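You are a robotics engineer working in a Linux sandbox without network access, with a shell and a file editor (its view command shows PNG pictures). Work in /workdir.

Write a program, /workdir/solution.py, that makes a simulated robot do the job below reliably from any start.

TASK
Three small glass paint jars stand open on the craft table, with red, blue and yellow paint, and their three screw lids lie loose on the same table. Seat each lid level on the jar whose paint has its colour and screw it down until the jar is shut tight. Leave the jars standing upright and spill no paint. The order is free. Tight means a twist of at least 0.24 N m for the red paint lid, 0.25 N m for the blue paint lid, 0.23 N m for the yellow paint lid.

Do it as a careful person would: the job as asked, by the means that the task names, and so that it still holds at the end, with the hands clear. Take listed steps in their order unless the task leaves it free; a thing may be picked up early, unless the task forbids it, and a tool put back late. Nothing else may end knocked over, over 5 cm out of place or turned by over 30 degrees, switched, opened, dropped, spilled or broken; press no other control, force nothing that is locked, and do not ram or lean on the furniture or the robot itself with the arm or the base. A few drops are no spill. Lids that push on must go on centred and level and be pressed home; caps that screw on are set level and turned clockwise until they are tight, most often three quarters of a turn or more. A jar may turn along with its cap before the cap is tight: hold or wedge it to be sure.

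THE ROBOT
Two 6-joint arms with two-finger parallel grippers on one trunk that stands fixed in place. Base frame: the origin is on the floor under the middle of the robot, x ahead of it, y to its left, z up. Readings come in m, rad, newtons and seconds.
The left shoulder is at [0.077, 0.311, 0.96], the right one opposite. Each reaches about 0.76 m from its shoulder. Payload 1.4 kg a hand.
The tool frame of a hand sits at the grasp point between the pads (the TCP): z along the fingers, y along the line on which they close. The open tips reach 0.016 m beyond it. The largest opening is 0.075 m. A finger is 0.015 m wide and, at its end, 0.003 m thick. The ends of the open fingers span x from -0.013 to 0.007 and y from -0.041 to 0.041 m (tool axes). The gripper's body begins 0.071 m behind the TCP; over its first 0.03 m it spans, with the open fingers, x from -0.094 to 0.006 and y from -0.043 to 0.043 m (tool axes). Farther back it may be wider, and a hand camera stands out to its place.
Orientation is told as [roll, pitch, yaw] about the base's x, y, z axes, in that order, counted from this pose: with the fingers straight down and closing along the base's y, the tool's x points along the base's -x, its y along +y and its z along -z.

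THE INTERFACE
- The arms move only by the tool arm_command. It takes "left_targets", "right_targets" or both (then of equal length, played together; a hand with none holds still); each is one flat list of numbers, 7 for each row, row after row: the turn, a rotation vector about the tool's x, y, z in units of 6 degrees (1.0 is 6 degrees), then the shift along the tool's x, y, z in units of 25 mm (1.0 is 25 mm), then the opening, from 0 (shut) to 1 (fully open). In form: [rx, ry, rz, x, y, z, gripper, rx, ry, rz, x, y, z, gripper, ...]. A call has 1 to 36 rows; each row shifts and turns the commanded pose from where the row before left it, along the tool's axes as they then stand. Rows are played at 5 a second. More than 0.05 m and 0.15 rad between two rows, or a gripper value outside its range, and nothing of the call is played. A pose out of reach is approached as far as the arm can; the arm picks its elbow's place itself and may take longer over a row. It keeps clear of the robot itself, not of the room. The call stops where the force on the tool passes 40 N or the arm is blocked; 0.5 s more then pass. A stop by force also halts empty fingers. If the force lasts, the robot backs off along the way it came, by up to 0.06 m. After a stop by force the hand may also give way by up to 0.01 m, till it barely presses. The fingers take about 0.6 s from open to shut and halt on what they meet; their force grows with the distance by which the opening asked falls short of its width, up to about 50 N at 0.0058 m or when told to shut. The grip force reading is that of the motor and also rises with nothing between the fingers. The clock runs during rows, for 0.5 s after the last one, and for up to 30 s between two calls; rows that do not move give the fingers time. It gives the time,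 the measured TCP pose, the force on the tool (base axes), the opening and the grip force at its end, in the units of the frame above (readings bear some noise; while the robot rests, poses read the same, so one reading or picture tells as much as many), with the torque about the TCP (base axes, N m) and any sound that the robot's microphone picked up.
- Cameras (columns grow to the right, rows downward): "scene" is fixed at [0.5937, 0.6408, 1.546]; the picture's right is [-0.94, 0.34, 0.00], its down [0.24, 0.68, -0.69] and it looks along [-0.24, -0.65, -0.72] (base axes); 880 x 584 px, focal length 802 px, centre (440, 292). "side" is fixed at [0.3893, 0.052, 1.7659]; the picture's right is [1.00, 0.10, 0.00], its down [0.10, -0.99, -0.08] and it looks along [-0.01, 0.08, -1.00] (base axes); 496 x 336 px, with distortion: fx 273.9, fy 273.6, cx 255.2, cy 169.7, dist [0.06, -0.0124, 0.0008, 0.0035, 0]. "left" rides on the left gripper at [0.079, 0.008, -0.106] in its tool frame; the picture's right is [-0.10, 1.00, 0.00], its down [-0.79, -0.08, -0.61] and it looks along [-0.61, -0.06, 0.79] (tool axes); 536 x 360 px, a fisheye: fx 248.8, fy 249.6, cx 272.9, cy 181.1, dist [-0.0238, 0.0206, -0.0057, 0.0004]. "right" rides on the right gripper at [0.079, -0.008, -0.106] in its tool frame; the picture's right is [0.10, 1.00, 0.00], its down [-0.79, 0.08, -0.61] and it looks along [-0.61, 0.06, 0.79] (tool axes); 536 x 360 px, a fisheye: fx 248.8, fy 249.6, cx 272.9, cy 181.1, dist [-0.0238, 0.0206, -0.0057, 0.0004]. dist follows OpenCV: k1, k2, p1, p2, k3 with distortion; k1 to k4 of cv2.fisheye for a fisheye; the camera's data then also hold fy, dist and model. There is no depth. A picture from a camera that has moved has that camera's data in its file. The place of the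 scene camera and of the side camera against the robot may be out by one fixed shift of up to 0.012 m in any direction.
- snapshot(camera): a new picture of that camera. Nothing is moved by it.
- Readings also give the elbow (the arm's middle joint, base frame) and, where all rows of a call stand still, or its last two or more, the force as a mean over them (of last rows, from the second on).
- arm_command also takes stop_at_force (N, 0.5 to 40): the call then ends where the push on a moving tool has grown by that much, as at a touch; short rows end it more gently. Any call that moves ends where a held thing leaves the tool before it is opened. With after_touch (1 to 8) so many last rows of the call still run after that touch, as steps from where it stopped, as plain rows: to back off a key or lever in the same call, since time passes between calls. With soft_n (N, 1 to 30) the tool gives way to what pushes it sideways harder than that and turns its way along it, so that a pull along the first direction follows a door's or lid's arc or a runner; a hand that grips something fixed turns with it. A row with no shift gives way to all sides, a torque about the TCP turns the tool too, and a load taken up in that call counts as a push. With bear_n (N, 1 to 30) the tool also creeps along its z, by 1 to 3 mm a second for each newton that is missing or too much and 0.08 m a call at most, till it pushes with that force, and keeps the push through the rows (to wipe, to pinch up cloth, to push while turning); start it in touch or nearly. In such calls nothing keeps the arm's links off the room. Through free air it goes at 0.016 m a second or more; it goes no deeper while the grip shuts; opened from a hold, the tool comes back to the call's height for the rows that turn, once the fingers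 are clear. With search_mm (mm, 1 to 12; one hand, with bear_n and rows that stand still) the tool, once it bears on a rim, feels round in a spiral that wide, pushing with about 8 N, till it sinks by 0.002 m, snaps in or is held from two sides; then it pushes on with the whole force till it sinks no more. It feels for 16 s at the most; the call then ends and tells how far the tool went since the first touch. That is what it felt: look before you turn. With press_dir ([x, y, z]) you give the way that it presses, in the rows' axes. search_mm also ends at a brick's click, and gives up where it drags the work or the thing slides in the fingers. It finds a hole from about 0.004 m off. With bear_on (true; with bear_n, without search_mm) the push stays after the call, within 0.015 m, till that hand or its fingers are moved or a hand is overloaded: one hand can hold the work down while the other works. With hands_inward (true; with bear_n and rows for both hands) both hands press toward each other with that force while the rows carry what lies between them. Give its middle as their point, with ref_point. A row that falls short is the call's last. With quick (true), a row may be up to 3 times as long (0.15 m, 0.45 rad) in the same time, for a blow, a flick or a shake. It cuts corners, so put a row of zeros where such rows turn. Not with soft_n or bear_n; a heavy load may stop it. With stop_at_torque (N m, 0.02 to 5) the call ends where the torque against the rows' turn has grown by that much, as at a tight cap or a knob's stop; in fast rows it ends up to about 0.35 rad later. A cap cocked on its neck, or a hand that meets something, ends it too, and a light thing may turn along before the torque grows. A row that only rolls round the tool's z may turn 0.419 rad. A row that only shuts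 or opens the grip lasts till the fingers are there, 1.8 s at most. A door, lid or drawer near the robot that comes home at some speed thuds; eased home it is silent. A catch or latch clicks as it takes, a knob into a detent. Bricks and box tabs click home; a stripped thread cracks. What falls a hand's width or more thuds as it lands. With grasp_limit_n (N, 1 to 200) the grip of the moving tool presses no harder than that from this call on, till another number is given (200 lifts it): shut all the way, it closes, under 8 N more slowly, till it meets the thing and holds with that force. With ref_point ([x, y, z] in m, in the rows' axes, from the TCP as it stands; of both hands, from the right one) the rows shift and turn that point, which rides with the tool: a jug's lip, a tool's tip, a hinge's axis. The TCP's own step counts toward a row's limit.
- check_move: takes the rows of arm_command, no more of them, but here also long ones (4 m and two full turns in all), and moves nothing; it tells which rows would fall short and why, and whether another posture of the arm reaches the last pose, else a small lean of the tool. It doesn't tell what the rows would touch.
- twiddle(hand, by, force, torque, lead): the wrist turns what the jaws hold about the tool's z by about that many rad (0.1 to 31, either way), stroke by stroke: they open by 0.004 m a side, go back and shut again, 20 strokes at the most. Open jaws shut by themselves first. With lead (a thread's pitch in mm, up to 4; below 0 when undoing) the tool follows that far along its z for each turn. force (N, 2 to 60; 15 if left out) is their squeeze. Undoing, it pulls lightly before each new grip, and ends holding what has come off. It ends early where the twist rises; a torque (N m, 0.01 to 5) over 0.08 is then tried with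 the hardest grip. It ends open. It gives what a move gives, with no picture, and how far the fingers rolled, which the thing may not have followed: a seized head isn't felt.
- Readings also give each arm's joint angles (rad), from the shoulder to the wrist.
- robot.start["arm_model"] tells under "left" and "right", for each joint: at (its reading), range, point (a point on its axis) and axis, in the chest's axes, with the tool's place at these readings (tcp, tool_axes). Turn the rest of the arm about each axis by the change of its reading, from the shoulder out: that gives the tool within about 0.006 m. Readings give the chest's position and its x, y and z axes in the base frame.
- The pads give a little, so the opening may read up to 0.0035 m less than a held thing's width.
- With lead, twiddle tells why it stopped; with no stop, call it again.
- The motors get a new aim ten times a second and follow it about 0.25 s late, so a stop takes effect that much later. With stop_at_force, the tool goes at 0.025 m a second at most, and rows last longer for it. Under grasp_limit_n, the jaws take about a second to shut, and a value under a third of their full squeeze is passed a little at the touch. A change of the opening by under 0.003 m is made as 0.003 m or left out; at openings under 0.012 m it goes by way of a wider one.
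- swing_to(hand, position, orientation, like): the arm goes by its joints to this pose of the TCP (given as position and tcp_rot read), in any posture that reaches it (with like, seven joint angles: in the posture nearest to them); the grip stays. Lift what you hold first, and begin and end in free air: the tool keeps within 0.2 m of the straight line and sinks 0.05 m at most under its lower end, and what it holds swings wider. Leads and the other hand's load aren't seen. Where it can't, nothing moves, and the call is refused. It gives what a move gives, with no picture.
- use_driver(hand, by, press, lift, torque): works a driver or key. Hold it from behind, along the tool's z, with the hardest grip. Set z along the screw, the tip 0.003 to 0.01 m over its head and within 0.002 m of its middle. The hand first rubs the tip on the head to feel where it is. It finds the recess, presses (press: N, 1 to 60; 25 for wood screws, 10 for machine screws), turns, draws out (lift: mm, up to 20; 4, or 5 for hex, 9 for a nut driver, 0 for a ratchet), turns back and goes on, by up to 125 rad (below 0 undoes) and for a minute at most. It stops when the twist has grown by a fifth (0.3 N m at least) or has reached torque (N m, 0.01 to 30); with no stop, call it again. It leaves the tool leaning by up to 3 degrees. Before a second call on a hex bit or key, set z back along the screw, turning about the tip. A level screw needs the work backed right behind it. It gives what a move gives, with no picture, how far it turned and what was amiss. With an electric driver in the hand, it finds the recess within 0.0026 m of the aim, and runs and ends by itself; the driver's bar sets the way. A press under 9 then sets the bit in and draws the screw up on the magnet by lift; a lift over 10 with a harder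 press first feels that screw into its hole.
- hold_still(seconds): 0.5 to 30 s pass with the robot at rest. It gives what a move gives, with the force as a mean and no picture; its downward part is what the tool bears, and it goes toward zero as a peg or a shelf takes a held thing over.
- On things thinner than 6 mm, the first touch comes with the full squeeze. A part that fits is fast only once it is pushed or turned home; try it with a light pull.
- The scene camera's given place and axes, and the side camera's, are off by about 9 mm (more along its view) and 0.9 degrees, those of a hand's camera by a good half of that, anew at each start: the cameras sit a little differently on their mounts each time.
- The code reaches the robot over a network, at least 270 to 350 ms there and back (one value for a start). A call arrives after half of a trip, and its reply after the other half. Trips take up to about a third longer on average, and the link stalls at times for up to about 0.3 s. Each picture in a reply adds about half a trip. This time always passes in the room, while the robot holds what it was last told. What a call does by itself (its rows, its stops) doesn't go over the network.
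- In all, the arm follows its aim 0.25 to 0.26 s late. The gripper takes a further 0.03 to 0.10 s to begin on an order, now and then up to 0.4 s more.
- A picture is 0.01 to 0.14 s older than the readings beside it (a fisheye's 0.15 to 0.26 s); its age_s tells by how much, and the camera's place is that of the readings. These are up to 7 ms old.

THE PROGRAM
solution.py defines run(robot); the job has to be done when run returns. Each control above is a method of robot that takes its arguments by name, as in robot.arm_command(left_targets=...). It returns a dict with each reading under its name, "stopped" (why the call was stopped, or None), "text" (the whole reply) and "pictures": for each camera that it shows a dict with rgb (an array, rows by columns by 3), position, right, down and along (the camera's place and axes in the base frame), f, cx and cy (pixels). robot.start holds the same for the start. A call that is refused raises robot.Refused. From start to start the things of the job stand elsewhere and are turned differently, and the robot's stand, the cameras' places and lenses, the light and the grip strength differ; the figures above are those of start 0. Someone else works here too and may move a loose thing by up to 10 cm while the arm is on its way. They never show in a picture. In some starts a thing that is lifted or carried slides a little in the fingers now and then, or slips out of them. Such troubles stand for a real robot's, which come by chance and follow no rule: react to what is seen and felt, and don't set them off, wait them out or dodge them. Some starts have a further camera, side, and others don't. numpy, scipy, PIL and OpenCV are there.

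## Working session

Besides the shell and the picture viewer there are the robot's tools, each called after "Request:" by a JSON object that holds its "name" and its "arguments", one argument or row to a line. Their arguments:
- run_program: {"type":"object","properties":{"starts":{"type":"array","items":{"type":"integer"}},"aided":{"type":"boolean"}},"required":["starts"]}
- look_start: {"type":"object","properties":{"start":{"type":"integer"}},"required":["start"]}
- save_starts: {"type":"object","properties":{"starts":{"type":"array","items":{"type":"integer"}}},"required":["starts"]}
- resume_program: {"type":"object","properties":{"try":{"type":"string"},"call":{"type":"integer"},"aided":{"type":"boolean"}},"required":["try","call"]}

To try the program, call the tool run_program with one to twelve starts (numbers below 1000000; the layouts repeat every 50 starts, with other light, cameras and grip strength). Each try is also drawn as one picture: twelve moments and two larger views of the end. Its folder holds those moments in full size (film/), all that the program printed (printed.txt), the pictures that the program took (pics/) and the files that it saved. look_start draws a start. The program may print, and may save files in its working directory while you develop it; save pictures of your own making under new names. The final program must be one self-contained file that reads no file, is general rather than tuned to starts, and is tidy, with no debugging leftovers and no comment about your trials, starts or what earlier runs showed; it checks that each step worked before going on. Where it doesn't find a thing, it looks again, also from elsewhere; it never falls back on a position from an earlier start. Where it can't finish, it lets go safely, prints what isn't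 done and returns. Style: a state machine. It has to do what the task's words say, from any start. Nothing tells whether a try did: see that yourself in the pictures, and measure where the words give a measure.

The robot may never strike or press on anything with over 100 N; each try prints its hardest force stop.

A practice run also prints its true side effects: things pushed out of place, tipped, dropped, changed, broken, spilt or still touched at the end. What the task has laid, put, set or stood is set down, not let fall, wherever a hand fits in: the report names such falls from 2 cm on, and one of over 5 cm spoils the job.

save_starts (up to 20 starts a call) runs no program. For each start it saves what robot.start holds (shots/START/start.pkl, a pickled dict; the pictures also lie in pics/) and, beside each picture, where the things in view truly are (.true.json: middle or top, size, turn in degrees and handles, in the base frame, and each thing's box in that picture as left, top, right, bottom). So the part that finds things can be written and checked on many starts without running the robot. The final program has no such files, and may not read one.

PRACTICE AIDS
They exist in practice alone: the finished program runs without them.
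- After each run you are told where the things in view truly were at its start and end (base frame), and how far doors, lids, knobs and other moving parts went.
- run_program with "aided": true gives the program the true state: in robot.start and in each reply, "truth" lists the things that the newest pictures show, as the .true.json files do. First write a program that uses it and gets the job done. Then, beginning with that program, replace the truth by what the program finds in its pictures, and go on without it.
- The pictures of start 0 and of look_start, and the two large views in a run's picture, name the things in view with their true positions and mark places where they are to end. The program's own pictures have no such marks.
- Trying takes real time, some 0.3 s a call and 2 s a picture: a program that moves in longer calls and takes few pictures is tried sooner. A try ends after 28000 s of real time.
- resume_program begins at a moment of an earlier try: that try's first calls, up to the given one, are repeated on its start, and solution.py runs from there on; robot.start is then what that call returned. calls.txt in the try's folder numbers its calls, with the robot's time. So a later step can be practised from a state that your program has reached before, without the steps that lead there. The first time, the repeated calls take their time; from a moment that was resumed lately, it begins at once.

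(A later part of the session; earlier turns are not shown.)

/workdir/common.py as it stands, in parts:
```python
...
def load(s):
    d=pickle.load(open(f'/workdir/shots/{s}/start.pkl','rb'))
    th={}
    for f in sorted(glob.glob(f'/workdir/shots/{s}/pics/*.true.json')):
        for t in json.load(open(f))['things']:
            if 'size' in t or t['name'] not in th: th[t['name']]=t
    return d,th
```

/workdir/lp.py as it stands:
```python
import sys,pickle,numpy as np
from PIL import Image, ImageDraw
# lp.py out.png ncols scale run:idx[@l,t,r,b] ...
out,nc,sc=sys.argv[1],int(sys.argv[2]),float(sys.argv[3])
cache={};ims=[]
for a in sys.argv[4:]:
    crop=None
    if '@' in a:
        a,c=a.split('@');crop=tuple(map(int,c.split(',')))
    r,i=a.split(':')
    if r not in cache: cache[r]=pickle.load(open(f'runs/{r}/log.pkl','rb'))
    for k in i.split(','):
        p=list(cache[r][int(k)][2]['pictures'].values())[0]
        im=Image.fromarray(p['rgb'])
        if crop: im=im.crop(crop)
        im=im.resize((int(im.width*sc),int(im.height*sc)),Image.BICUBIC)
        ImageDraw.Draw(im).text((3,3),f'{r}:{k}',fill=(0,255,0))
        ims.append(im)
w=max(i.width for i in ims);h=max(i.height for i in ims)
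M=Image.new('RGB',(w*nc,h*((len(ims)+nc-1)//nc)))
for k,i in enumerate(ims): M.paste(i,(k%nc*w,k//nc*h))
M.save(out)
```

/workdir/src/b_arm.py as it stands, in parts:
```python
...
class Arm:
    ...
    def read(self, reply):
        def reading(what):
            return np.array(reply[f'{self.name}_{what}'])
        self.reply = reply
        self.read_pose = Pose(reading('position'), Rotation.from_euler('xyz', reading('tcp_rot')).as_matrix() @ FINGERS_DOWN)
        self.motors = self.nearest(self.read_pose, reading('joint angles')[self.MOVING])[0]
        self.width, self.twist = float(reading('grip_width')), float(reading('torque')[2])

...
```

View /workdir/v/a.png

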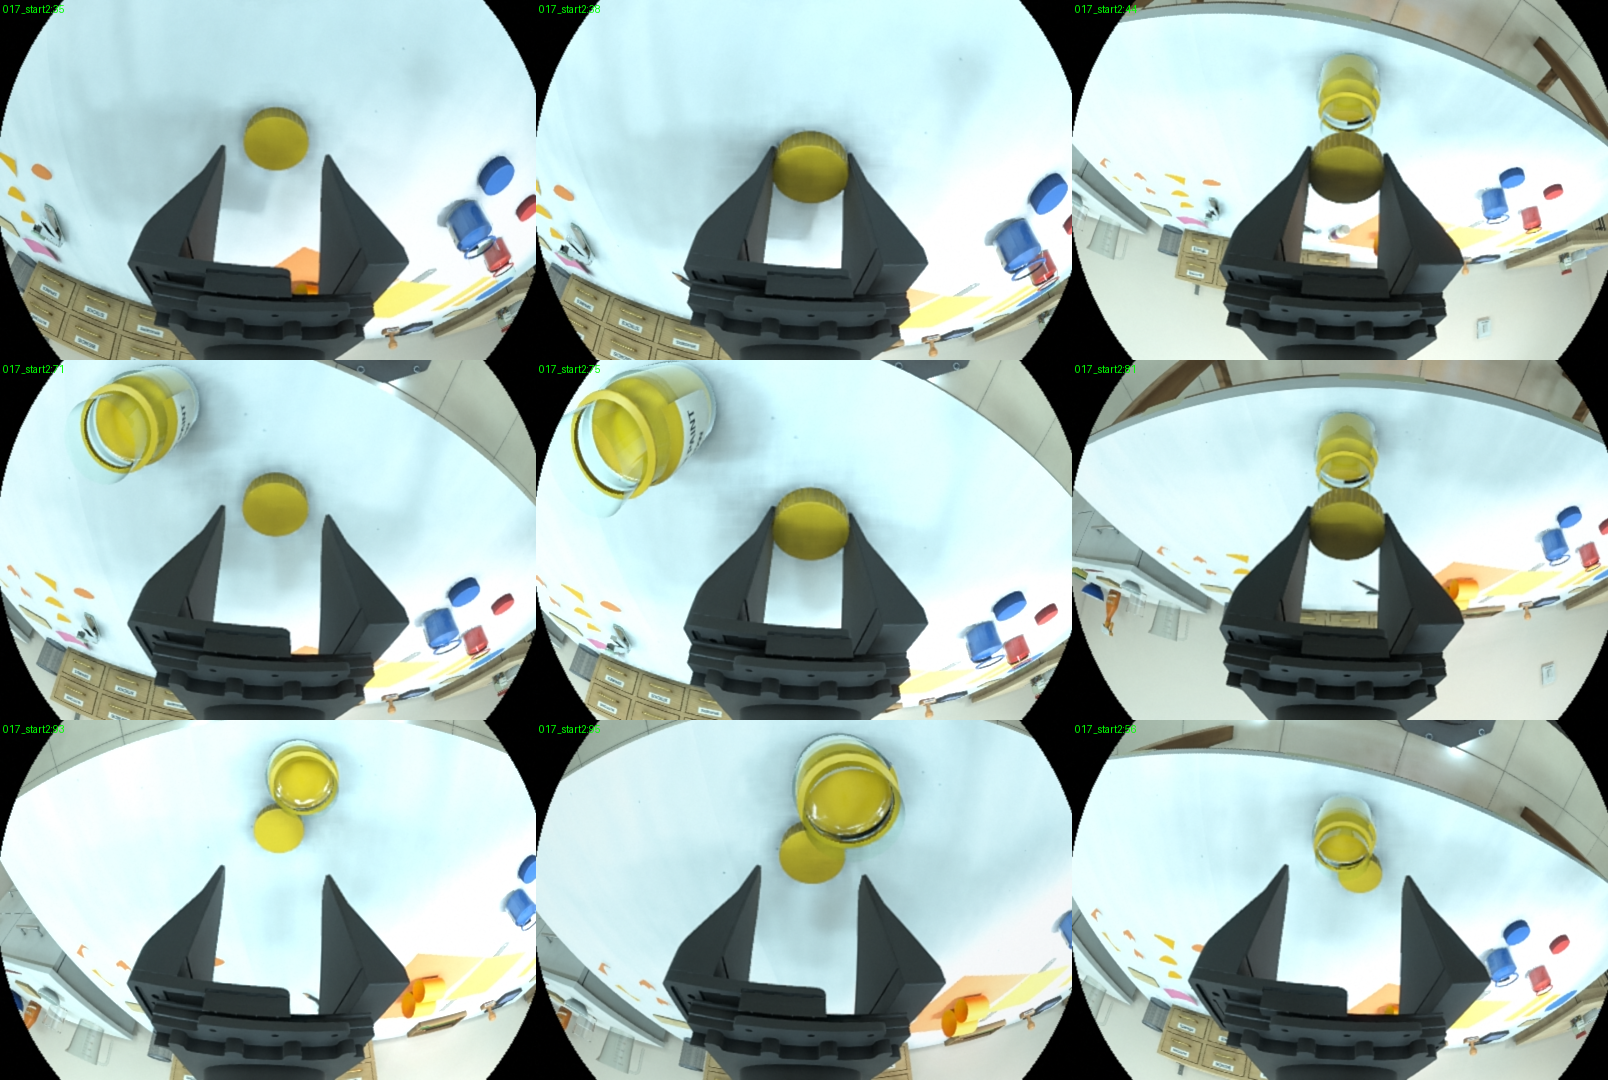

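```bash
cd /workdir; sed -n 1,3p runs/017_start2/calls.txt | cut -c1-200; sed -n 40,50p runs/017_start2/calls.txt | cut -c1-160; python3 - <<'E'
import pickle
L=pickle.load(open('runs/017_start2/log.pkl','rb'))
print(L[44][2]['truth'])
print(L[45][2].keys())
print(L[45][2].get('truth'))
E
```

```text
1 1.6 s arm_command
2 3.4 s arm_command
3 3.8 s snapshot
40 73.3 s arm_command
41 74.7 s arm_command
42 76.8 s arm_command
43 79.0 s arm_command
44 79.3 s snapshot
45 81.6 s arm_command
46 83.5 s arm_command
47 85.9 s arm_command
48 88.0 s arm_command
49 89.0 s arm_command
50 92.1 s arm_command
[{'name': 'red paint jar', 'centre': [0.515, 0.202, 0.794], 'size': [0.052, 0.052, 0.068], 'yaw': 137.0, 'tilt': 0, 'foot_top_z': [0.76, 0.828]}, {'name': 'blue paint jar', 'centre': [0.474, 0.033, 0.794], 'size': [0.052, 0.052, 0.068], 'yaw': 91.0, 'tilt': 0, 'foot_top_z': [0.76, 0.828]}, {'name': 'yellow paint jar', 'centre': [0.317, -0.27, 0.794], 'size': [0.052, 0.052, 0.068], 'yaw': 166.0, 'tilt': 0, 'foot_top_z': [0.76, 0.828]}, {'name': 'yellow paint lid', 'centre': [0.306, -0.271, 0.869], 'size': [0.044, 0.044, 0.015], 'yaw': -93.0, 'tilt': 18, 'foot_top_z': [0.854, 0.884]}, {'name': 'blue paint lid', 'centre': [0.41, 0.02, 0.767], 'size': [0.044, 0.044, 0.015], 'yaw': -90.0, 'tilt': 0, 'foot_top_z': [0.76, 0.775]}, {'name': 'paper beak', 'centre': [0.585, -0.465, 0.761], 'corners': [[0.592, -0.485, 0.762], [0.583, -0.444, 0.761], [0.578, -0.445, 0.761], [0.586, -0.486, 0.762]], 'top_z': 0.762, 'own_corners': [[0.574, -0.451, 0.761], [0.581, -0.482, 0.761], [0.596, -0.479, 0.761], [0.589, -0.448, 0.761]], 'lies_open': 1.0}, {'name': 'red paint lid', 'centre': [0.42, 0.17, 0.767], 'size': [0.044, 0.044, 0.015], 'yaw': -90.0, 'tilt': 0, 'foot_top_z': [0.76, 0.775]}, {'name': 'paper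 tail', 'centre': [0.59, -0.55, 0.761], 'corners': [[0.618, -0.538, 0.761], [0.581, -0.521, 0.761], [0.577, -0.569, 0.762], [0.583, -0.572, 0.762]], 'top_z': 0.762, 'own_corners': [[0.581, -0.521, 0.761], [0.577, -0.569, 0.762], [0.583, -0.572, 0.762], [0.618, -0.538, 0.761]], 'lies_open': 1.0}, {'name': 'pencil', 'centre': [0.729, -0.288, 0.764], 'size': [0.008, 0.007, 0.118], 'yaw': 128.0, 'tilt': 90, 'foot_top_z': [0.76, 0.767]}]
dict_keys(['stopped', 'text', 'time_s', 'left_position', 'left_tcp_rot', 'left_force', 'left_torque', 'left_grip_width', 'left_grip_force', 'left_joint angles', 'left_elbow', 'right_position', 'right_tcp_rot', 'right_force', 'right_torque', 'right_grip_width', 'right_grip_force', 'right_joint angles', 'right_elbow', "right joints allow a turn about the tool's z of", 'chest position', 'chest axes', 'truth', 'pictures'])
[{'name': 'red paint jar', 'centre': [0.515, 0.202, 0.794], 'size': [0.052, 0.052, 0.068], 'yaw': 137.0, 'tilt': 0, 'foot_top_z': [0.76, 0.828]}, {'name': 'blue paint jar', 'centre': [0.474, 0.033, 0.794], 'size': [0.052, 0.052, 0.068], 'yaw': 91.0, 'tilt': 0, 'foot_top_z': [0.76, 0.828]}, {'name': 'yellow paint jar', 'centre': [0.317, -0.27, 0.794], 'size': [0.052, 0.052, 0.068], 'yaw': 166.0, 'tilt': 0, 'foot_top_z': [0.76, 0.828]}, {'name': 'yellow paint lid', 'centre': [0.305, -0.273, 0.833], 'size': [0.044, 0.044, 0.015], 'yaw': -94.0, 'tilt': 17, 'foot_top_z': [0.818, 0.848]}, {'name': 'blue paint lid', 'centre': [0.41, 0.02, 0.767], 'size': [0.044, 0.044, 0.015], 'yaw': -90.0, 'tilt': 0, 'foot_top_z': [0.76, 0.775]}, {'name': 'paper beak', 'centre': [0.585, -0.465, 0.761], 'corners': [[0.592, -0.485, 0.762], [0.583, -0.444, 0.761], [0.578, -0.445, 0.761], [0.586, -0.486, 0.762]], 'top_z': 0.762, 'own_corners': [[0.574, -0.451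, 0.761], [0.581, -0.482, 0.761], [0.596, -0.479, 0.761], [0.589, -0.448, 0.761]], 'lies_open': 1.0}, {'name': 'red paint lid', 'centre': [0.42, 0.17, 0.767], 'size': [0.044, 0.044, 0.015], 'yaw': -90.0, 'tilt': 0, 'foot_top_z': [0.76, 0.775]}, {'name': 'paper tail', 'centre': [0.59, -0.55, 0.761], 'corners': [[0.618, -0.538, 0.761], [0.581, -0.521, 0.761], [0.577, -0.569, 0.762], [0.583, -0.572, 0.762]], 'top_z': 0.762, 'own_corners': [[0.581, -0.521, 0.761], [0.577, -0.569, 0.762], [0.583, -0.572, 0.762], [0.618, -0.538, 0.761]], 'lies_open': 1.0}, {'name': 'pencil', 'centre': [0.729, -0.288, 0.764], 'size': [0.008, 0.007, 0.118], 'yaw': 128.0, 'tilt': 90, 'foot_top_z': [0.76, 0.767]}, {'name': 'glue bottle', 'centre': [0.736, -0.199, 0.772], 'size': [0.024, 0.024, 0.077], 'yaw': -107.0, 'tilt': 90, 'foot_top_z': [0.76, 0.784]}, {'name': 'small paper ring', 'centre': [0.691, -0.067, 0.781], 'corners': [[0.717, -0.042, 0.782], [0.671, -0.037, 0.785], [0.665, -0.091, 0.785], [0.712, -0.096, 0.782]], 'top_z': 0.806, 'own_corners': [[0.697, -0.095, 0.762], [0.684, -0.093, 0.76], [0.689, -0.039, 0.76], [0.702, -0.04, 0.762]], 'lies_open': 0.34}]
```

```bash
cd /workdir; cat > c10.py <<'E'
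import pickle,sys,re,numpy as np
np.set_printoptions(precision=1,suppress=True,linewidth=200)
for r in sys.argv[1:]:
    L=pickle.load(open(f'runs/{r}/log.pkl','rb'))
    T=open(f'runs/{r}/printed.txt').read()
    for m in re.finditer(r'seat_lid (\w+)\n   look#(\d+)(.*)\n   held.*\n   seated at (\S+)',T):
        i=int(m.group(2)); print(r,m.group(1),m.group(4))
        h=L[i][1]['camera']; p0=np.array(L[i-1][2][h+'_position']); yaw=L[i-1][2][h+'_tcp_rot'][2]
        c,s=np.cos(yaw),np.sin(yaw);R=np.array([[c,s,0],[-s,c,0],[0,0,1]])
        j0=None
        for k in range(i-1,i+5):
            if k==i: continue
            q=L[k][2]; tr={t['name']:t for t in q['truth']}
            j,l=tr.get(m.group(1)+' paint jar'),tr.get(m.group(1)+' paint lid')
            if j0 is None: j0=np.array(j['centre'])*[1,1,0]+[0,0,.76]
            f=lambda t: f"{R@(np.array(t['centre'])-j0)*1e3} t{t['tilt']}" if t else None
            print('    ',k,R@(np.array(q[h+'_position'])-p0)*1e3,np.degrees(q[h+'_tcp_rot'])[1].round(1),R@q[h+'_force'],'jar',f(j),'lid',f(l))
E
python3 c10.py 017_start1 017_start2 017_start3 016_start0
```

```text
017_start1 yellow 0.0751
     43 [0. 0. 0.] -21.5 [ 4.4 -1.2  1. ] jar [ 0.  0. 34.] t0 lid [-13.9  -3.3 111. ] t18
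     45 [  0.4   2.5 -38.1] -19.9 [-3.3 -0.7  3.7] jar [ 0.  0. 34.] t0 lid [-14.5  -1.2  73. ] t17
     46 [ 15.6   4.6 -35.1] -21.3 [-1.8  0.2  0.3] jar [ 8.4  1.4 37. ] t12 lid [ 1.4  1.8 76. ] t18
     47 [ 29.2   4.2 -30.5] -5.3 [-3.1  0.4  5.3] jar [12.6  1.5 38. ] t20 lid [13.7  2.3 78. ] t2
     48 [ 44.    5.2 -34.5] -9.1 [ 0.2  0.6 10.5] jar [22.   2.7 39. ] t33 lid [29.4  4.3 75. ] t6
017_start1 yellow 0.0668
     77 [0. 0. 0.] -20.8 [3.  0.8 0.6] jar [ 0.  0. 34.] t0 lid [-12.1   1.4 111. ] t18
     79 [ -2.   -3.9 -37. ] -19.6 [-0.1  1.9  1.7] jar [ 0.  0. 34.] t0 lid [-13.9  -2.7  74. ] t17
     80 [ 13.1  -2.5 -34.6] -20.7 [0.7 2.2 0.4] jar [ 2.9  1.2 35. ] t3 lid [ 1.  -0.9 77. ] t18
     81 [ 16.9  -0.9 -36.9] -2.2 [-6.4 -0.6 -0.2] jar [ 1.9  1.1 34. ] t1 lid [ 3.   0.2 71. ] t1
     82 [ 16.2  -0.9 -41.1] -2.3 [ 0.7 -0.6  8. ] jar [ 2.   0.1 34. ] t1 lid [ 3.   0.2 67. ] t1
017_start1 blue 0.0669
     288 [0. 0. 0.] -21.2 [6.  1.8 0.6] jar [ 0.  0. 34.] t0 lid [-12.2  -0.  110. ] t18
     290 [ -0.3  -1.5 -36.8] -20.2 [0.  0.5 1.4] jar [ 0.  0. 34.] t0 lid [-12.  -1.  74.] t17
     291 [ 14.5  -0.4 -34. ] -21.0 [-4.5  0.6 -1.1] jar [ 3.   0.5 35. ] t4 lid [ 2.   0.3 76. ] t18
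     292 [ 16.1  -0.1 -34.8] -2.6 [-4.6  0.6  0.9] jar [ 1.   0.2 34. ] t0 lid [ 2.   0.3 72. ] t1
     293 [ 15.8   0.2 -40.2] -2.6 [ 1.6 -0.9  5.7] jar [ 2.   0.3 34. ] t1 lid [ 2.   0.3 67. ] t1
017_start1 red 0.0686
     414 [0. 0. 0.] -24.7 [ 3.7 -1.3  0.8] jar [ 0.  0. 34.] t0 lid [-11.9  -2.3 109. ] t18
     416 [  0.    2.2 -36.2] -23.9 [-2.9 -1.6  2.6] jar [ 0.  0. 34.] t0 lid [-12.   -0.3  73. ] t17
     417 [ 12.3   0.5 -35. ] -24.2 [-1.9  0.2  0.2] jar [ 1.  0. 35.] t2 lid [ 0. -1. 74.] t18
     418 [ 18.6   2.3 -38.9] -6.4 [-3.9 -0.9  1.6] jar [ 3.   0.1 35. ] t2 lid [ 4.   0.1 70. ] t0
     419 [ 18.    2.7 -41.9] -6.3 [ 0.1 -1.6  8. ] jar [ 4.   0.1 34. ] t0 lid [ 4.   0.1 67. ] t0
017_start2 yellow 0.0751
     43 [0. 0. 0.] -22.2 [4.8 0.6 1.4] jar [ 0.  0. 34.] t0 lid [-11.    0.8 109. ] t18
     45 [ -1.6  -1.  -37.1] -21.6 [-0.3 -1.8  6.7] jar [ 0.  0. 34.] t0 lid [-12.3  -1.   73. ] t17
     46 [ 13.7   0.8 -34.7] -22.5 [-3.5 -0.1  0.1] jar [ 7.2  0.8 37. ] t11 lid [ 2.1  0.7 75. ] t18
     47 [ 28.9   1.  -31.4] -7.2 [-4.5  0.5  4.5] jar [13.3  0.9 38. ] t21 lid [17.3  0.2 77. ] t3
     48 [ 41.    2.2 -35.3] -10.1 [-2.4  0.6 10.4] jar [20.5  1.7 39. ] t32 lid [29.7  2.2 74. ] t6
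017_start2 yellow 0.0748
     80 [0. 0. 0.] -22.5 [5.  1.  0.2] jar [ 0.  0. 34.] t0 lid [-11.2   2.2 108. ] t18
     82 [ -1.4  -2.7 -36.5] -22.4 [-1.9  1.3  3.9] jar [ 0.  0. 34.] t0 lid [-13.   0.  72.] t18
     83 [ 15.7  -0.2 -33.7] -23.1 [-3.1 -1.2  0.3] jar [ 8.   0.6 37. ] t13 lid [ 3.9  1.3 75. ] t19
     84 [ 30.3  -0.9 -30.9] -7.6 [-5.2  0.2  5. ] jar [14.  1. 38.] t22 lid [17.   0.2 77. ] t3
     85 [ 44.1   0.  -35. ] -11.1 [ 1.1  0.1 12.2] jar [21.9  1.6 39. ] t34 lid [32.   1.3 74. ] t7
017_start2 blue 0.069
     162 [0. 0. 0.] -24.0 [ 3.7 -0.5  0.5] jar [ 0.  0. 34.] t0 lid [ -8.8  -2.2 108. ] t18
     164 [ -0.1   3.2 -35.1] -23.2 [1.4 0.1 4.4] jar [ 0.  0. 34.] t0 lid [-9.3  1.8 73. ] t17
     165 [ 12.3   0.1 -33.5] -23.6 [-4.4  0.6  0.8] jar [ 3.1 -0.6 35. ] t5 lid [ 3.1 -0.6 75. ] t18
     166 [ 17.8   0.9 -37.6] -5.9 [-6.1 -0.2 -1.1] jar [ 6.2 -1.2 34. ] t0 lid [ 7.1 -0.1 69. ] t1
     167 [ 17.2   1.9 -40. ] -5.5 [ 0.6 -0.5  7.9] jar [ 6.1 -0.2 34. ] t1 lid [ 6.1 -0.2 67. ] t1
017_start2 red 0.0685
     275 [0. 0. 0.] -23.8 [ 3.1 -0.6  0.4] jar [ 0.  0. 34.] t0 lid [ -9.    0.7 112. ] t18
     277 [ -0.5  -1.9 -38.4] -23.3 [-1.2 -1.4  3.5] jar [ 0.  0. 34.] t0 lid [-10.   -0.4  74. ] t17
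     278 [ 15.    0.8 -36.1] -24.0 [-3.9 -1.4 -0.2] jar [ 5.   1.2 36. ] t8 lid [ 5.9  2.2 76. ] t18
     279 [ 17.6  -0.6 -40.6] -5.7 [-3.1 -0.4  0. ] jar [ 4.   1.1 35. ] t4 lid [ 6.9  2.3 69. ] t1
     280 [ 17.6   0.1 -43.3] -5.7 [0.6 0.2 9.3] jar [ 6.   1.2 34. ] t1 lid [ 7.   1.3 67. ] t1
017_start3 yellow 0.0666
     43 [0. 0. 0.] -21.3 [ 6.1 -0.3  0.2] jar [ 0.  0. 34.] t0 lid [-10.4  -1.3 111. ] t18
     45 [ -3.1   0.9 -37.6] -20.2 [-0.5 -0.2  2.4] jar [ 0.  0. 34.] t0 lid [-13.3  -0.7  74. ] t17
     46 [  9.    0.6 -34.5] -20.4 [-2.3 -0.4  0.2] jar [ 0.8 -1.2 34. ] t1 lid [-1.2 -0.8 77. ] t17
     47 [ 14.1   0.5 -34.8] -2.9 [-3.9  0.4 -1. ] jar [ 1.  -0.2 34. ] t0 lid [ 2.  -0.3 73. ] t0
     48 [ 14.1   0.8 -40.7] -3.0 [-0.5 -0.2  6.3] jar [ 2.  -0.3 34. ] t0 lid [ 2.  -0.3 67. ] t0
017_start3 blue 0.0672
     163 [0. 0. 0.] -24.7 [ 4.2 -0.7 -0.2] jar [ 0.  0. 34.] t0 lid [-13.   -1.1 111. ] t18
     165 [  0.3  -0.8 -37.5] -24.5 [0.6 1.4 3.4] jar [ 0.  0. 34.] t0 lid [-12.5   0.3  74. ] t18
     166 [ 11.6  -0.5 -34.4] -24.5 [-5.   0.3 -0.9] jar [ 0.  0. 34.] t0 lid [-1.8 -0.9 77. ] t18
     167 [ 17.1  -0.8 -38.5] -6.5 [-5.1 -0.5  0.8] jar [ 0.  0. 34.] t0 lid [ 1.3 -0.4 72. ] t0
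     168 [ 16.7  -1.  -43.8] -6.6 [-2.2  0.8  5. ] jar [ 0.9  0.5 34. ] t0 lid [ 1.3 -0.4 67. ] t0
017_start3 red 0.0685
     285 [0. 0. 0.] -25.2 [ 4.3 -1.   0. ] jar [ 0.  0. 34.] t0 lid [-10.    0.5 111. ] t15
     287 [ -2.6  -2.  -37.7] -24.5 [-0.1 -0.2  0.5] jar [ 0.  0. 34.] t0 lid [-12.1  -1.4  74. ] t15
     288 [ 10.    0.5 -35.6] -24.6 [-4.6 -0.9  0.2] jar [ 1. -0. 35.] t2 lid [ 0.  1. 76.] t15
     289 [ 15.7  -1.  -39.8] -6.7 [-5.8  0.1  0.5] jar [ 1. -0. 35.] t3 lid [ 4.   0.8 71. ] t3
     290 [ 15.1   0.5 -43.9] -6.8 [-3.  -0.7  7. ] jar [ 2.   0.9 35. ] t3 lid [ 3.   0.9 68. ] t3
016_start0 yellow 0.0669
     30 [0. 0. 0.] -21.6 [ 4.4 -0.6 -0.3] jar [ 0.  0. 34.] t0 lid [-12.1   0.1 112. ] t18
     32 [ -1.1   1.8 -38.1] -21.0 [-1.   0.2  1.2] jar [ 0.  0. 34.] t0 lid [-13.5   1.9  74. ] t18
     33 [ 11.3   0.1 -35.3] -20.7 [-4.1  0.6 -0.4] jar [ 0.9 -0.4 34. ] t1 lid [-0.5  1.3 77. ] t18
     34 [ 16.3  -0.7 -36.3] -2.7 [-5.2 -0.1 -0.8] jar [ 0.9 -0.4 34. ] t1 lid [ 2.2  0.1 73. ] t0
     35 [ 15.9   0.  -41.8] -2.5 [1.  0.5 4.6] jar [ 0.9 -0.4 34. ] t1 lid [ 1.3  0.5 67. ] t1
016_start0 blue 0.0673
     116 [0. 0. 0.] -23.4 [ 3.7 -0.7  0.3] jar [ 0.  0. 34.] t0 lid [-14.7   1.  110. ] t18
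     118 [  1.4  -1.9 -35.7] -22.5 [0.4 1.3 1.7] jar [ 0.  0. 34.] t0 lid [-12.5   0.9  74. ] t18
     119 [ 12.3  -2.1 -32.4] -23.1 [-2.8 -0.9  1. ] jar [ 0.  0. 34.] t0 lid [-1.8 -0.8 77. ] t18
     120 [ 17.9  -3.3 -35. ] -5.1 [-5.9  1.  -0.6] jar [ 0.  0. 34.] t0 lid [ 1.3 -0.5 72. ] t0
     121 [ 17.6  -2.1 -40.4] -5.2 [ 0.3 -1.4  5.6] jar [ 1.3 -0.5 34. ] t0 lid [ 1.3 -0.5 67. ] t0
016_start0 red 0.0681
     221 [0. 0. 0.] -22.9 [4.2 0.1 0.9] jar [ 0.  0. 34.] t0 lid [ -9.1   0.1 111. ] t18
     223 [ -4.4  -1.  -38. ] -22.5 [ 0.3 -0.4  1.9] jar [ 0.  0. 34.] t0 lid [-13.1  -0.4  74. ] t17
     224 [  9.1  -0.8 -35.2] -22.9 [-4.8  1.4  0.6] jar [ 1.1  0.9 34. ] t1 lid [ 0.1  1.  76. ] t18
     225 [ 13.9  -0.8 -38.6] -4.9 [-4.7  0.2  0.3] jar [ 1.  -0.1 34. ] t1 lid [ 2.  -0.2 70. ] t0
     226 [ 14.3  -0.7 -42.3] -5.2 [2.7 0.2 5.9] jar [ 3.  -0.4 34. ] t0 lid [ 3.  -0.4 67. ] t0
```

```bash
cd /workdir; cat > c11.py <<'E'
import pickle,sys,numpy as np
np.set_printoptions(precision=1,suppress=True,linewidth=200)
# c11.py run first last name...
L=pickle.load(open(f'runs/{sys.argv[1]}/log.pkl','rb'))
for i in range(int(sys.argv[2]),int(sys.argv[3])+1):
    n,kw,r=L[i]
    tr={t['name']:t for t in r.get('truth',[])}
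    o=''
    for nm in sys.argv[4:]:
        t=tr.get({'r':'red','b':'blue','y':'yellow'}[nm[0]]+' paint '+{'j':'jar','l':'lid'}[nm[1]])
        o+=f" | {nm} "+(f"{np.array(t['centre'])*1e3} y{t['yaw']:.0f} t{t['tilt']}" if t else '-')
    if n!='arm_command': print(i,n,kw,o); continue
    h='left' if 'left_targets' in kw else 'right'; rows=np.reshape(kw[h+'_targets'],(-1,7))
    ex=[l for l in r['text'].split('\n') if not l.startswith(('time_s', 'left_', 'right_', 'chest', 'right joints', 'left joints')) and l.strip()]
    print(i,h[0],f"t{r['time_s']}",len(rows),np.array(r[h+'_position'])*1e3,np.degrees(r[h+'_tcp_rot']).round(),'w',r[h+'_grip_width'],'F',r[h+'_force'],o,' '.join(ex)[:100])
E
sed -n 36,46p runs/017_start3/printed.txt | cut -c1-230;  sed -n 59,84p runs/017_start3/printed.txt | cut -c1-230
```

```text
[198s #107] return_jar yellow
[198s #107] move_jar yellow
   look#110 r top 757.7 edge 323 | yc [ 5.7  4.  -2.5] m0.03 v1.0 s0.98 | Tjar [ 368. -245.  794.] y85.0 t0 | Tlid [ 368. -245.  824.] y-10.0 t0
   look#120 r top 757.3 edge 323 | yc [ 3.6  5.2 -2.4] m0.03 v1.0 s0.98 | Tjar [ 380. -121.  794.] y105.0 t0 | Tlid [ 380. -121.  824.] y10.0 t0
[227s #120] bring_jar blue
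[227s #120] move_jar blue
   look#122 r top 757.2 edge 323 | bj [ 2.3  6.1 -2.4] m0.09 v1.0 s0.99 | bl [ 1.6  5.6 -2.6] m0.04 v1.0 s0.99 | Tjar [498. -46. 794.] y-77.0 t0 | Tlid [460.  20. 767.] y-90.0 t0
move_jar: the blue jar is not in the fingers
[242s #128] recover blue
[247s #131] search blue
   look#133 r top 757.4 edge 323 | bj [ 2.2  4.  -2.8] m0.10 v1.0 s1.00 | bl [ 2.6  4.1 -3.1] m0.06 v0.7 s0.98 | Tjar [451. -50. 794.] y-72.0 t0 | Tlid [460.  20. 767.] y-90.0 t0
   look#172 l top 756.8 edge 322 | bc [-1.9  2.5 -3. ] m0.05 v1.0 s1.03 | Tjar [379. 146. 794.] y-50.0 t0 | Tlid [379. 146. 827.] y-53.0 t0
[322s #172] hold_jar blue
   look#175 r top 757.2 edge 320 | bc [-3.   4.1 -2.5] m0.10 v0.8 s0.95 | rj?  | Tjar [379. 146. 794.] y-50.0 t0 | Tlid [379. 146. 827.] y-53.0 t0
hold_jar: the red jar is no longer where it was
[334s #175] recover blue
[338s #177] hold_jar blue
   look#179 r top 757.3 edge 320 | bc [-3.   4.  -2.6] m0.10 v0.8 s0.96 | rj?  | Tjar [379. 146. 794.] y-50.0 t0 | Tlid [379. 146. 827.] y-53.0 t0
[349s #184] screw_lid blue
   look#186 l top 757.3 edge 320 | bc [-3.1  3.4 -2.9] m0.05 v1.0 s1.03 | Tjar [380. 145. 794.] y-50.0 t0 | Tlid [380. 145. 827.] y-53.0 t0
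   twist 0: 0.1 -0.01   twist -26: 0.1 -0.1
   twist 0: 0.09 -0.07   twist -26: 0.06 -0.05
   twist 0: 0.11 -0.05   twist -26: 0.1 0.0
   twist 0: 0.08 0.01   twist -26: 0.11 -0.01
   twist 0: 0.08 -0.03   twist -26: 0.33 -0.25
   twist 20: 0.42 -0.28   twist 14: 0.46 -0.36   twist 8: 0.6 -0.46
   twist 4: 0.49 -0.34
[426s #228] release_jar blue
   look#233 r top 757.3 edge 320 | bc [-3.4  4.6 -4.3] m0.12 v0.8 s0.96 | Tjar [382. 144. 794.] y-52.0 t0 | Tlid [382. 144. 824.] y36.0 t0
[436s #233] return_jar blue
[436s #233] move_jar blue
   look#236 l top 756.9 edge 321 | bc [-5.5  4.4 -3.1] m0.05 v1.0 s0.99 | Tjar [382. 144. 794.] y-52.0 t0 | Tlid [382. 144. 824.] y36.0 t0
move_jar: the blue jar is not in the fingers
[460s #242] recover blue
[464s #245] search blue
   look#247 l top 756.5 edge 320 | bc [-3.4  6.1 -3.8] m0.08 v1.0 s1.00 | Tjar [405.  97. 794.] y-64.0 t0 | Tlid [405.  97. 824.] y24.0 t0
[468s #247] return_jar blue
```

```bash
cd /workdir; sed -n 10,50p runs/017_start12/printed.txt | cut -c1-230; sed -n 74,82p runs/017_start12/printed.txt | cut -c1-230
```

```text
[27s #15] bring_jar yellow
[27s #15] move_jar yellow
   look#18 r top 758.8 edge 374 | yj [-0.8  2.3 -1.4] m0.09 v1.0 s1.01 | yl [-0.1  2.9 -1.5] m0.03 v0.6 s1.01 | rl?  | Tjar [ 581. -136.  794.] y29.0 t0 | Tlid [ 560. -210.  767.] y-90.0 t0
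   look#30 r top 759.4 edge 374 | yj [-0.6  3.  -0.5] m0.10 v1.0 s1.00 | yl [ 0.4  3.6 -0.4] m0.06 v1.0 s0.95 | rl?  | Tjar [ 424. -124.  794.] y42.0 t0 | Tlid [ 560. -210.  767.] y-90.0 t0
move_jar: the red jar is no longer where it was
[57s #30] recover yellow
[60s #32] fetch_lid yellow
   look#34 r top 758.8 edge 370 | yj  | yl [-0.4  1.  -1.3] m0.04 v1.0 s0.99 | rl?  | Tjar [ 424. -124.  794.] y42.0 t0 | Tlid [ 560. -210.  767.] y-90.0 t0
fetch_lid: the red jar is no longer where it was
[65s #34] recover yellow
[67s #36] fetch_lid yellow
   look#38 r top 758.7 edge 369 | yj  | yl [ 0.1  1.6 -1.1] m0.04 v1.0 s0.99 | rl?  | Tjar [ 424. -124.  794.] y42.0 t0 | Tlid [ 560. -210.  767.] y-90.0 t0
   look#40 r top 758.6 edge 369 | yj  | yl [-0.   1.6 -1.5] m0.04 v1.0 s1.00 | rl?  | Tjar [ 424. -124.  794.] y42.0 t0 | Tlid [ 560. -210.  767.] y-90.0 t0
   held [-5.  -0.1 13.9] [-2.5 -0.  12.9] 0.029
[84s #48] seat_lid yellow
   look#51 r top 758.4 edge 369 | yj [-1.1  2.6 -1.6] m0.10 v1.0 s0.99 | rl?  | Tjar [ 424. -124.  794.] y42.0 t0 | Tlid [ 414. -131.  872.] y-74.0 t18
seat_lid: the red jar is no longer where it was
[88s #51] recover yellow
[99s #57] bring_jar yellow
[99s #57] move_jar yellow
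   look#59 r top 758.1 edge 370 | yj [ 0.1  1.7 -1.6] m0.11 v0.8 s0.99 | yl  | rl?  | Tjar [ 424. -124.  794.] y42.0 t0 | Tlid [467. -91. 767.] y-73.0 t0
   look#70 r top 758.1 edge 370 | yj [-0.1  1.8 -1.9] m0.09 v1.0 s1.01 | yl [ 1.   3.2 -1.8] m0.05 v0.7 s0.99 | rl?  | Tjar [ 421. -183.  794.] y34.0 t0 | Tlid [467. -91. 767.] y-73.0 t0
move_jar: the red jar is no longer where it was
[117s #70] recover yellow
[120s #72] fetch_lid yellow
   look#74 r top 757.2 edge 369 | yj [-0.7  3.6 -3.2] m0.08 v0.6 s0.97 | yl [-1.5  4.5 -2.9] m0.04 v1.0 s0.99 | rl?  | Tjar [ 421. -183.  794.] y34.0 t0 | Tlid [467. -91. 767.] y-73.0 t0
   look#76 r top 757.5 edge 369 | yj [-0.7  1.6 -2.5] m0.09 v0.7 s0.99 | rj?  | yl [-0.6  2.4 -2.8] m0.04 v1.0 s1.00 | rl?  | Tjar [ 421. -183.  794.] y34.0 t0 | Tlid [467. -91. 767.] y-73.0 t0
fetch_lid: the red jar is no longer where it was
[126s #76] recover yellow
[129s #78] fetch_lid yellow
   look#80 r top 757.1 edge 368 | yj [-0.9  3.5 -3.3] m0.08 v0.7 s0.97 | yl [-1.6  4.6 -2.6] m0.04 v1.0 s0.98 | rl?  | Tjar [ 421. -183.  794.] y34.0 t0 | Tlid [467. -91. 767.] y-73.0 t0
   look#82 r top 756.8 edge 368 | yj [-1.1  2.8 -3.4] m0.09 v0.7 s1.00 | rj?  | yl [-1.8  3.9 -3. ] m0.04 v1.0 s1.00 | rl?  | Tjar [ 421. -183.  794.] y34.0 t0 | Tlid [467. -91. 767.] y-73.0 t0
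fetch_lid: the red jar is no longer where it was
[133s #82] recover yellow
[137s #84] fetch_lid yellow
   look#86 r top 756.9 edge 368 | yj [-0.8  2.  -2.9] m0.08 v0.7 s0.97 | yl [-0.9  2.5 -3. ] m0.05 v1.0 s0.98 | rl?  | Tjar [ 421. -183.  794.] y34.0 t0 | Tlid [467. -91. 767.] y-73.0 t0
   look#88 r top 757.1 edge 368 | yj [-1.5  1.7 -2.7] m0.09 v0.7 s0.99 | rj?  | yl [-1.7  2.2 -3.2] m0.04 v1.0 s1.00 | rl?  | Tjar [ 421. -183.  794.] y34.0 t0 | Tlid [467. -91. 767.] y-73.0 t0
fetch_lid: the red jar is no longer where it was
[141s #88] recover yellow
[145s #90] bring_jar blue
[145s #90] move_jar blue
   look#192 r top 759.2 edge 369 | bc [-1.  -1.8 -1.2] m0.11 v0.8 s0.94 | Tjar [426. 115. 794.] y-103.0 t0 | Tlid [426. 115. 824.] y-12.0 t0
[325s #192] return_jar blue
[325s #192] move_jar blue
   look#195 l top 758.8 edge 369 | bc [-1.5 -0.3 -1.7] m0.04 v1.0 s0.97 | Tjar [426. 115. 794.] y-103.0 t0 | Tlid [426. 115. 824.] y-12.0 t0
move_jar: the blue jar is not in the fingers
[348s #200] recover blue
[352s #203] search blue
   look#205 l top 758.4 edge 369 | bc [-1.   0.4 -1.8] m0.06 v1.0 s1.03 | Tjar [472.  78. 794.] y-111.0 t0 | Tlid [472.  78. 824.] y-19.0 t0
[356s #205] return_jar blue
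```

```bash
cd /workdir; python3 c11.py 017_start3 122 131 bj; python3 c11.py 017_start3 236 244 bj; python3 c11.py 017_start12 195 202 bj;  sed -n 1,9p runs/017_start12/printed.txt | cut -c1-230; python3 c11.py 017_start12 0 1 rj rl bj bl yj yl;python3 c11.py 017_start12 15 15 rj rl bj bl yj yl; python3 lp.py v/a.png 3 1 017_start12:2,5,9,13,15,18,30,34,76
```

```text
122 snapshot {'camera': 'right'}  | bj [498. -46. 794.] y-77 t0
123 r t234.8 9 [494.9 -48.  796.5] [ -0. -19.  30.] w 0.0698 F [0.2, -0.9, 2.2]  | bj [498. -46. 794.] y-77 t0 
124 r t235.9 1 [496.1 -50.8 794.2] [ -1. -20.  30.] w 0.0698 F [6.5, 3.3, -2.6]  | bj [498. -46. 794.] y-77 t0 
125 r t237.0 1 [497.5 -47.6 799. ] [ -1. -20.  30.] w 0.0698 F [5.5, 1.6, -3.3]  | bj [498. -46. 794.] y-77 t0 
126 r t238.8 1 [496.6 -47.9 799.8] [ -1. -20.  30.] w 0.05 F [2.7, 1.1, -0.8]  | bj [497. -46. 794.] y-76 t0 
127 r t240.1 2 [494.1 -49.5 801. ] [ -1. -19.  30.] w 0.05 F [-1.9, -1.7, -1.3]  | bj [494. -48. 795.] y-76 t1 
128 r t242.4 7 [446.2 -53.2 814.2] [ -2. -22.  33.] w 0.0467 F [7.8, 4.6, 0.0]  | bj [450. -49. 794.] y-72 t1 
129 l t243.5 1 [ 251.7  421.3 1020.5] [ 2. -1. -1.] w 0.0747 F [0.5, -0.4, -1.0]  | bj [450. -49. 794.] y-72 t2 
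130 r t245.7 1 [447.  -53.9 814. ] [ -2. -22.  33.] w 0.0647 F [-0.3, -0.2, -0.4]  | bj [451. -50. 794.] y-72 t0 
131 r t247.3 4 [443.4 -54.3 866.3] [ -1. -21.  33.] w 0.0647 F [3.9, 2.6, -2.3]  | bj [451. -50. 794.] y-72 t0 
236 snapshot {'camera': 'left'}  | bj [382. 144. 794.] y-52 t0
237 l t452.3 9 [379.5 139.8 801.8] [  2. -23. -28.] w 0.0701 F [-0.2, -0.3, 2.1]  | bj [382. 144. 794.] y-52 t0 
238 l t453.4 1 [380.4 142.9 799.4] [  3. -23. -28.] w 0.0701 F [1.4, -2.2, 0.2]  | bj [382. 144. 794.] y-52 t0 
239 l t454.5 1 [380.3 138.6 801.7] [  2. -23. -28.] w 0.0701 F [-3.9, 1.8, 0.5]  | bj [382. 144. 794.] y-52 t0 
240 l t456.3 1 [380.4 138.5 801.7] [  2. -23. -28.] w 0.0512 F [-0.8, 0.2, 1.6]  | bj [381. 143. 794.] y-52 t0 
241 l t457.6 2 [375.6 141.2 804.4] [  2. -22. -28.] w 0.0512 F [0.8, 0.6, -5.1]  | bj [376. 145. 796.] y-52 t1 
242 l t459.9 7 [416.7  81.8 815.9] [  4. -24. -34.] w 0.0442 F [-0.5, 0.9, 0.5]  | bj [405.  97. 794.] y-64 t0 
243 r t461.0 1 [ 244.2 -418.7 1025.4] [-0.  1. -0.] w 0.075 F [0.9, -0.6, -1.7]  | bj [405.  97. 794.] y-64 t0 
244 l t462.3 1 [416.8  80.8 815.8] [  4. -24. -34.] w 0.0621 F [-2.2, 2.3, 1.2]  | bj [405.  97. 794.] y-64 t0 
195 snapshot {'camera': 'left'}  | bj [426. 115. 794.] y-103 t0
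196 l t341.5 9 [423.1 118.9 795.2] [  0. -36. -28.] w 0.0697 F [-1.3, 0.7, 2.8]  | bj [426. 115. 794.] y-103 t0 
197 l t342.5 1 [422.9 119.7 793. ] [  1. -36. -28.] w 0.0697 F [-0.5, 1.2, 0.9]  | bj [426. 115. 794.] y-103 t0 
198 l t344.2 1 [423.  119.9 793. ] [  0. -36. -28.] w 0.05 F [-1.3, 0.1, 2.0]  | bj [427. 117. 794.] y-103 t0 
199 l t345.4 2 [419.1 123.  796.7] [  0. -35. -27.] w 0.05 F [1.7, -1.5, -5.6]  | bj [422. 119. 796.] y-103 t1 
200 l t347.6 7 [487.4  74.  808.4] [  1. -38. -29.] w 0.0406 F [-7.3, 3.3, 1.9]  | bj [473.  78. 795.] y-111 t2 
201 r t348.7 1 [ 250.1 -420.9 1025.9] [-3.  1.  0.] w 0.075 F [1.5, -0.5, -1.0]  | bj [473.  78. 795.] y-111 t2 
202 l t350.3 1 [487.4  73.6 809. ] [  1. -38. -29.] w 0.0586 F [-0.5, 0.5, -1.0]  | bj [472.  78. 794.] y-111 t0 
[0s #0] survey None
   look#15 r top 760.0 edge 361 | yl?  | bl?  | rl? 
   look#15 r top 759.1 edge 361 | rl? 
   look#15 r top 759.1 edge 361 | rl? 
   look#15 r top 758.6 edge 361 | rl? 
   look#15 l top 759.6 edge 361 | rl? 
   look#15 l top 757.4 edge 361 | rl? 
   look#15 l top 757.4 edge 361 | rl? 
   look#15 l top 757.9 edge 361 | rl? 
0 start {}  | rj [620. 147. 794.] y169 t0 | rl [520. 170. 767.] y-90 t0 | bj [590.   1. 794.] y-122 t0 | bl [510.  20. 767.] y-90 t0 | yj [ 581. -136.  794.] y29 t0 | yl [ 560. -210.  767.] y-90 t0
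1 l t3.5 14 [ 249.2  422.  1024.3] [ 1. -1.  0.] w 0.075 F [2.9, 1.0, 1.3]  | rj [620. 147. 794.] y169 t0 | rl [520. 170. 767.] y-90 t0 | bj [590.   1. 794.] y-122 t0 | bl [510.  20. 767.] y-90 t0 | yj [ 581. -136.  794.] y29 t0 | yl [ 560. -210.  767.] y-90 t0 
15 snapshot {'camera': 'left'}  | rj [620. 147. 794.] y169 t0 | rl [520. 170. 767.] y-90 t0 | bj [590.   1. 794.] y-122 t0 | bl [510.  20. 767.] y-90 t0 | yj [ 581. -136.  794.] y29 t0 | yl [ 560. -210.  767.] y-90 t0Traceback (most recent call last):
  File "/workdir/lp.py", line 13, in <module>
    p=list(cache[r][int(k)][2]['pictures'].values())[0]
      ~~~~~~~~~~~~~~~~~~~~~~~~~~~~~~~~~~~~~~~~~~~~~~^^^
IndexError: list index out of range
```

```bash
cd /workdir; sed -i "s/        p=list(cache\[r\]\[int(k)\]\[2\]\['pictures'\].values())\[0\]/        k=min((j for j,c in enumerate(cache[r]) if c[0]=='snapshot'),key=lambda j:abs(j-int(k)))\n        p=list(cache[r][k][2]['pictures'].values())[0]/" lp.py; python3 lp.py v/a.png 3 1 017_start12:2,5,10,12,13,15,18,30,76; python3 c11.py 017_start12 16 30 yj rj rl;  python3 c11.py 017_start3 110 119 yj
```

```text
16 l t33.6 14 [ 247.5  417.4 1018.7] [-2.  1. -1.] w 0.0307 F [2.7, 1.0, 1.9]  | yj [ 581. -136.  794.] y29 t0 | rj [620. 147. 794.] y169 t0 | rl [520. 170. 767.] y-90 t0 
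17 r t37.9 16 [ 585.  -132.5  871. ] [ -1. -29.  17.] w 0.0697 F [1.6, 1.0, 1.0]  | yj [ 581. -136.  794.] y29 t0 | rj [620. 147. 794.] y169 t0 | rl [520. 170. 767.] y-90 t0 
18 snapshot {'camera': 'right'}  | yj [ 581. -136.  794.] y29 t0 | rj [620. 147. 794.] y169 t0 | rl [520. 170. 767.] y-90 t0
19 r t41.4 10 [ 576.8 -134.4  795.9] [ -2. -28.  18.] w 0.0697 F [-5.4, -2.1, 1.4]  | yj [ 581. -136.  794.] y29 t0 | rj [620. 147. 794.] y169 t0 | rl [520. 170. 767.] y-90 t0 
20 r t42.4 1 [ 581.6 -134.7  798.5] [ -2. -29.  17.] w 0.0697 F [-7.0, -2.1, 1.1]  | yj [ 581. -136.  794.] y29 t0 | rj [620. 147. 794.] y169 t0 | rl [520. 170. 767.] y-90 t0 
21 r t43.4 1 [ 574.3 -134.8  794.8] [ -2. -28.  18.] w 0.0697 F [6.4, 1.2, -2.9]  | yj [ 581. -136.  794.] y29 t0 | rj [620. 147. 794.] y169 t0 | rl [520. 170. 767.] y-90 t0 
22 r t45.1 1 [ 574.1 -134.4  794.7] [ -2. -28.  18.] w 0.0504 F [3.1, 1.1, 0.9]  | yj [ 581. -137.  794.] y30 t0 | rj [620. 147. 794.] y169 t0 | rl [520. 170. 767.] y-90 t0 
23 r t46.4 2 [ 572.6 -135.   799.2] [ -2. -27.  18.] w 0.0504 F [-1.8, -0.7, -3.5]  | yj [ 580. -138.  798.] y30 t1 | rj [620. 147. 794.] y169 t0 | rl [520. 170. 767.] y-90 t0 
24 r t48.6 7 [ 519.7 -125.5  797.8] [ -2. -28.  21.] w 0.0504 F [5.3, 2.1, -1.9]  | yj [ 526. -127.  797.] y33 t0 | rj [620. 147. 794.] y169 t0 | rl [520. 170. 767.] y-90 t0 
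25 r t50.8 7 [ 451.  -126.   798.9] [ -2. -28.  24.] w 0.0498 F [5.6, 2.0, -2.1]  | yj [ 457. -127.  796.] y39 t3 | rj [620. 147. 794.] y169 t0 | rl [520. 170. 767.] y-90 t0 
26 r t52.4 4 [ 419.3 -124.9  799.3] [ -2. -28.  27.] w 0.0498 F [4.4, 2.3, -3.0]  | yj [ 425. -125.  797.] y43 t3 | rj [620. 147. 794.] y169 t0 | rl [520. 170. 767.] y-90 t0 
27 r t53.8 3 [ 419.4 -123.5  796.6] [ -2. -28.  27.] w 0.0498 F [-2.2, -1.2, 3.9]  | yj [ 425. -124.  795.] y42 t2 | rj [620. 147. 794.] y169 t0 | rl [520. 170. 767.] y-90 t0 
28 r t55.4 1 [ 419.6 -124.   797. ] [ -2. -28.  27.] w 0.0698 F [0.4, 0.3, -1.3]  | yj [ 424. -124.  794.] y42 t0 | rj [620. 147. 794.] y169 t0 | rl [520. 170. 767.] y-90 t0 
29 r t57.3 5 [ 425.9 -121.7  877.3] [ -2. -30.  26.] w 0.0698 F [0.3, 0.5, -1.9]  | yj [ 424. -124.  794.] y42 t0 | rj [620. 147. 794.] y169 t0 | rl [520. 170. 767.] y-90 t0 
30 snapshot {'camera': 'right'}  | yj [ 424. -124.  794.] y42 t0 | rj [620. 147. 794.] y169 t0 | rl [520. 170. 767.] y-90 t0
110 snapshot {'camera': 'right'}  | yj [ 368. -245.  794.] y85 t0
111 r t212.7 9 [ 366.6 -250.1  797.5] [-1. -3. 10.] w 0.0701 F [1.6, 1.6, 1.9]  | yj [ 368. -245.  794.] y85 t0 
112 r t213.8 1 [ 364.8 -246.4  796.6] [-1. -3. 10.] w 0.0701 F [3.6, -0.6, -1.8]  | yj [ 368. -245.  794.] y85 t0 
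113 r t215.6 1 [ 365.1 -245.4  797.7] [-1. -4. 10.] w 0.0499 F [1.7, -0.5, 0.0]  | yj [ 367. -245.  794.] y85 t0 
114 r t216.9 2 [ 364.7 -245.4  803.3] [-1. -3. 10.] w 0.0499 F [-0.2, -1.6, -4.0]  | yj [ 366. -245.  799.] y85 t0 
115 r t219.2 7 [ 366.1 -186.   804.2] [-0. -4. 21.] w 0.0499 F [-4.5, -1.5, -0.4]  | yj [ 368. -184.  800.] y96 t0 
116 r t221.5 7 [ 379.2 -123.4  804.7] [-1. -4. 28.] w 0.0499 F [-3.2, -4.4, 0.7]  | yj [ 380. -121.  795.] y104 t2 
117 r t222.9 3 [ 378.8 -123.3  803.8] [-1. -4. 29.] w 0.0499 F [3.1, 0.9, 6.9]  | yj [ 380. -121.  795.] y105 t2 
118 r t224.7 1 [ 378.1 -124.4  804.4] [-1. -4. 29.] w 0.0698 F [-0.8, -0.3, 0.3]  | yj [ 380. -121.  794.] y105 t0 
119 r t226.6 5 [ 379.1 -121.9  873.3] [-0. -5. 30.] w 0.0698 F [-1.5, -1.3, -2.6]  | yj [ 380. -121.  794.] y105 t0 
```

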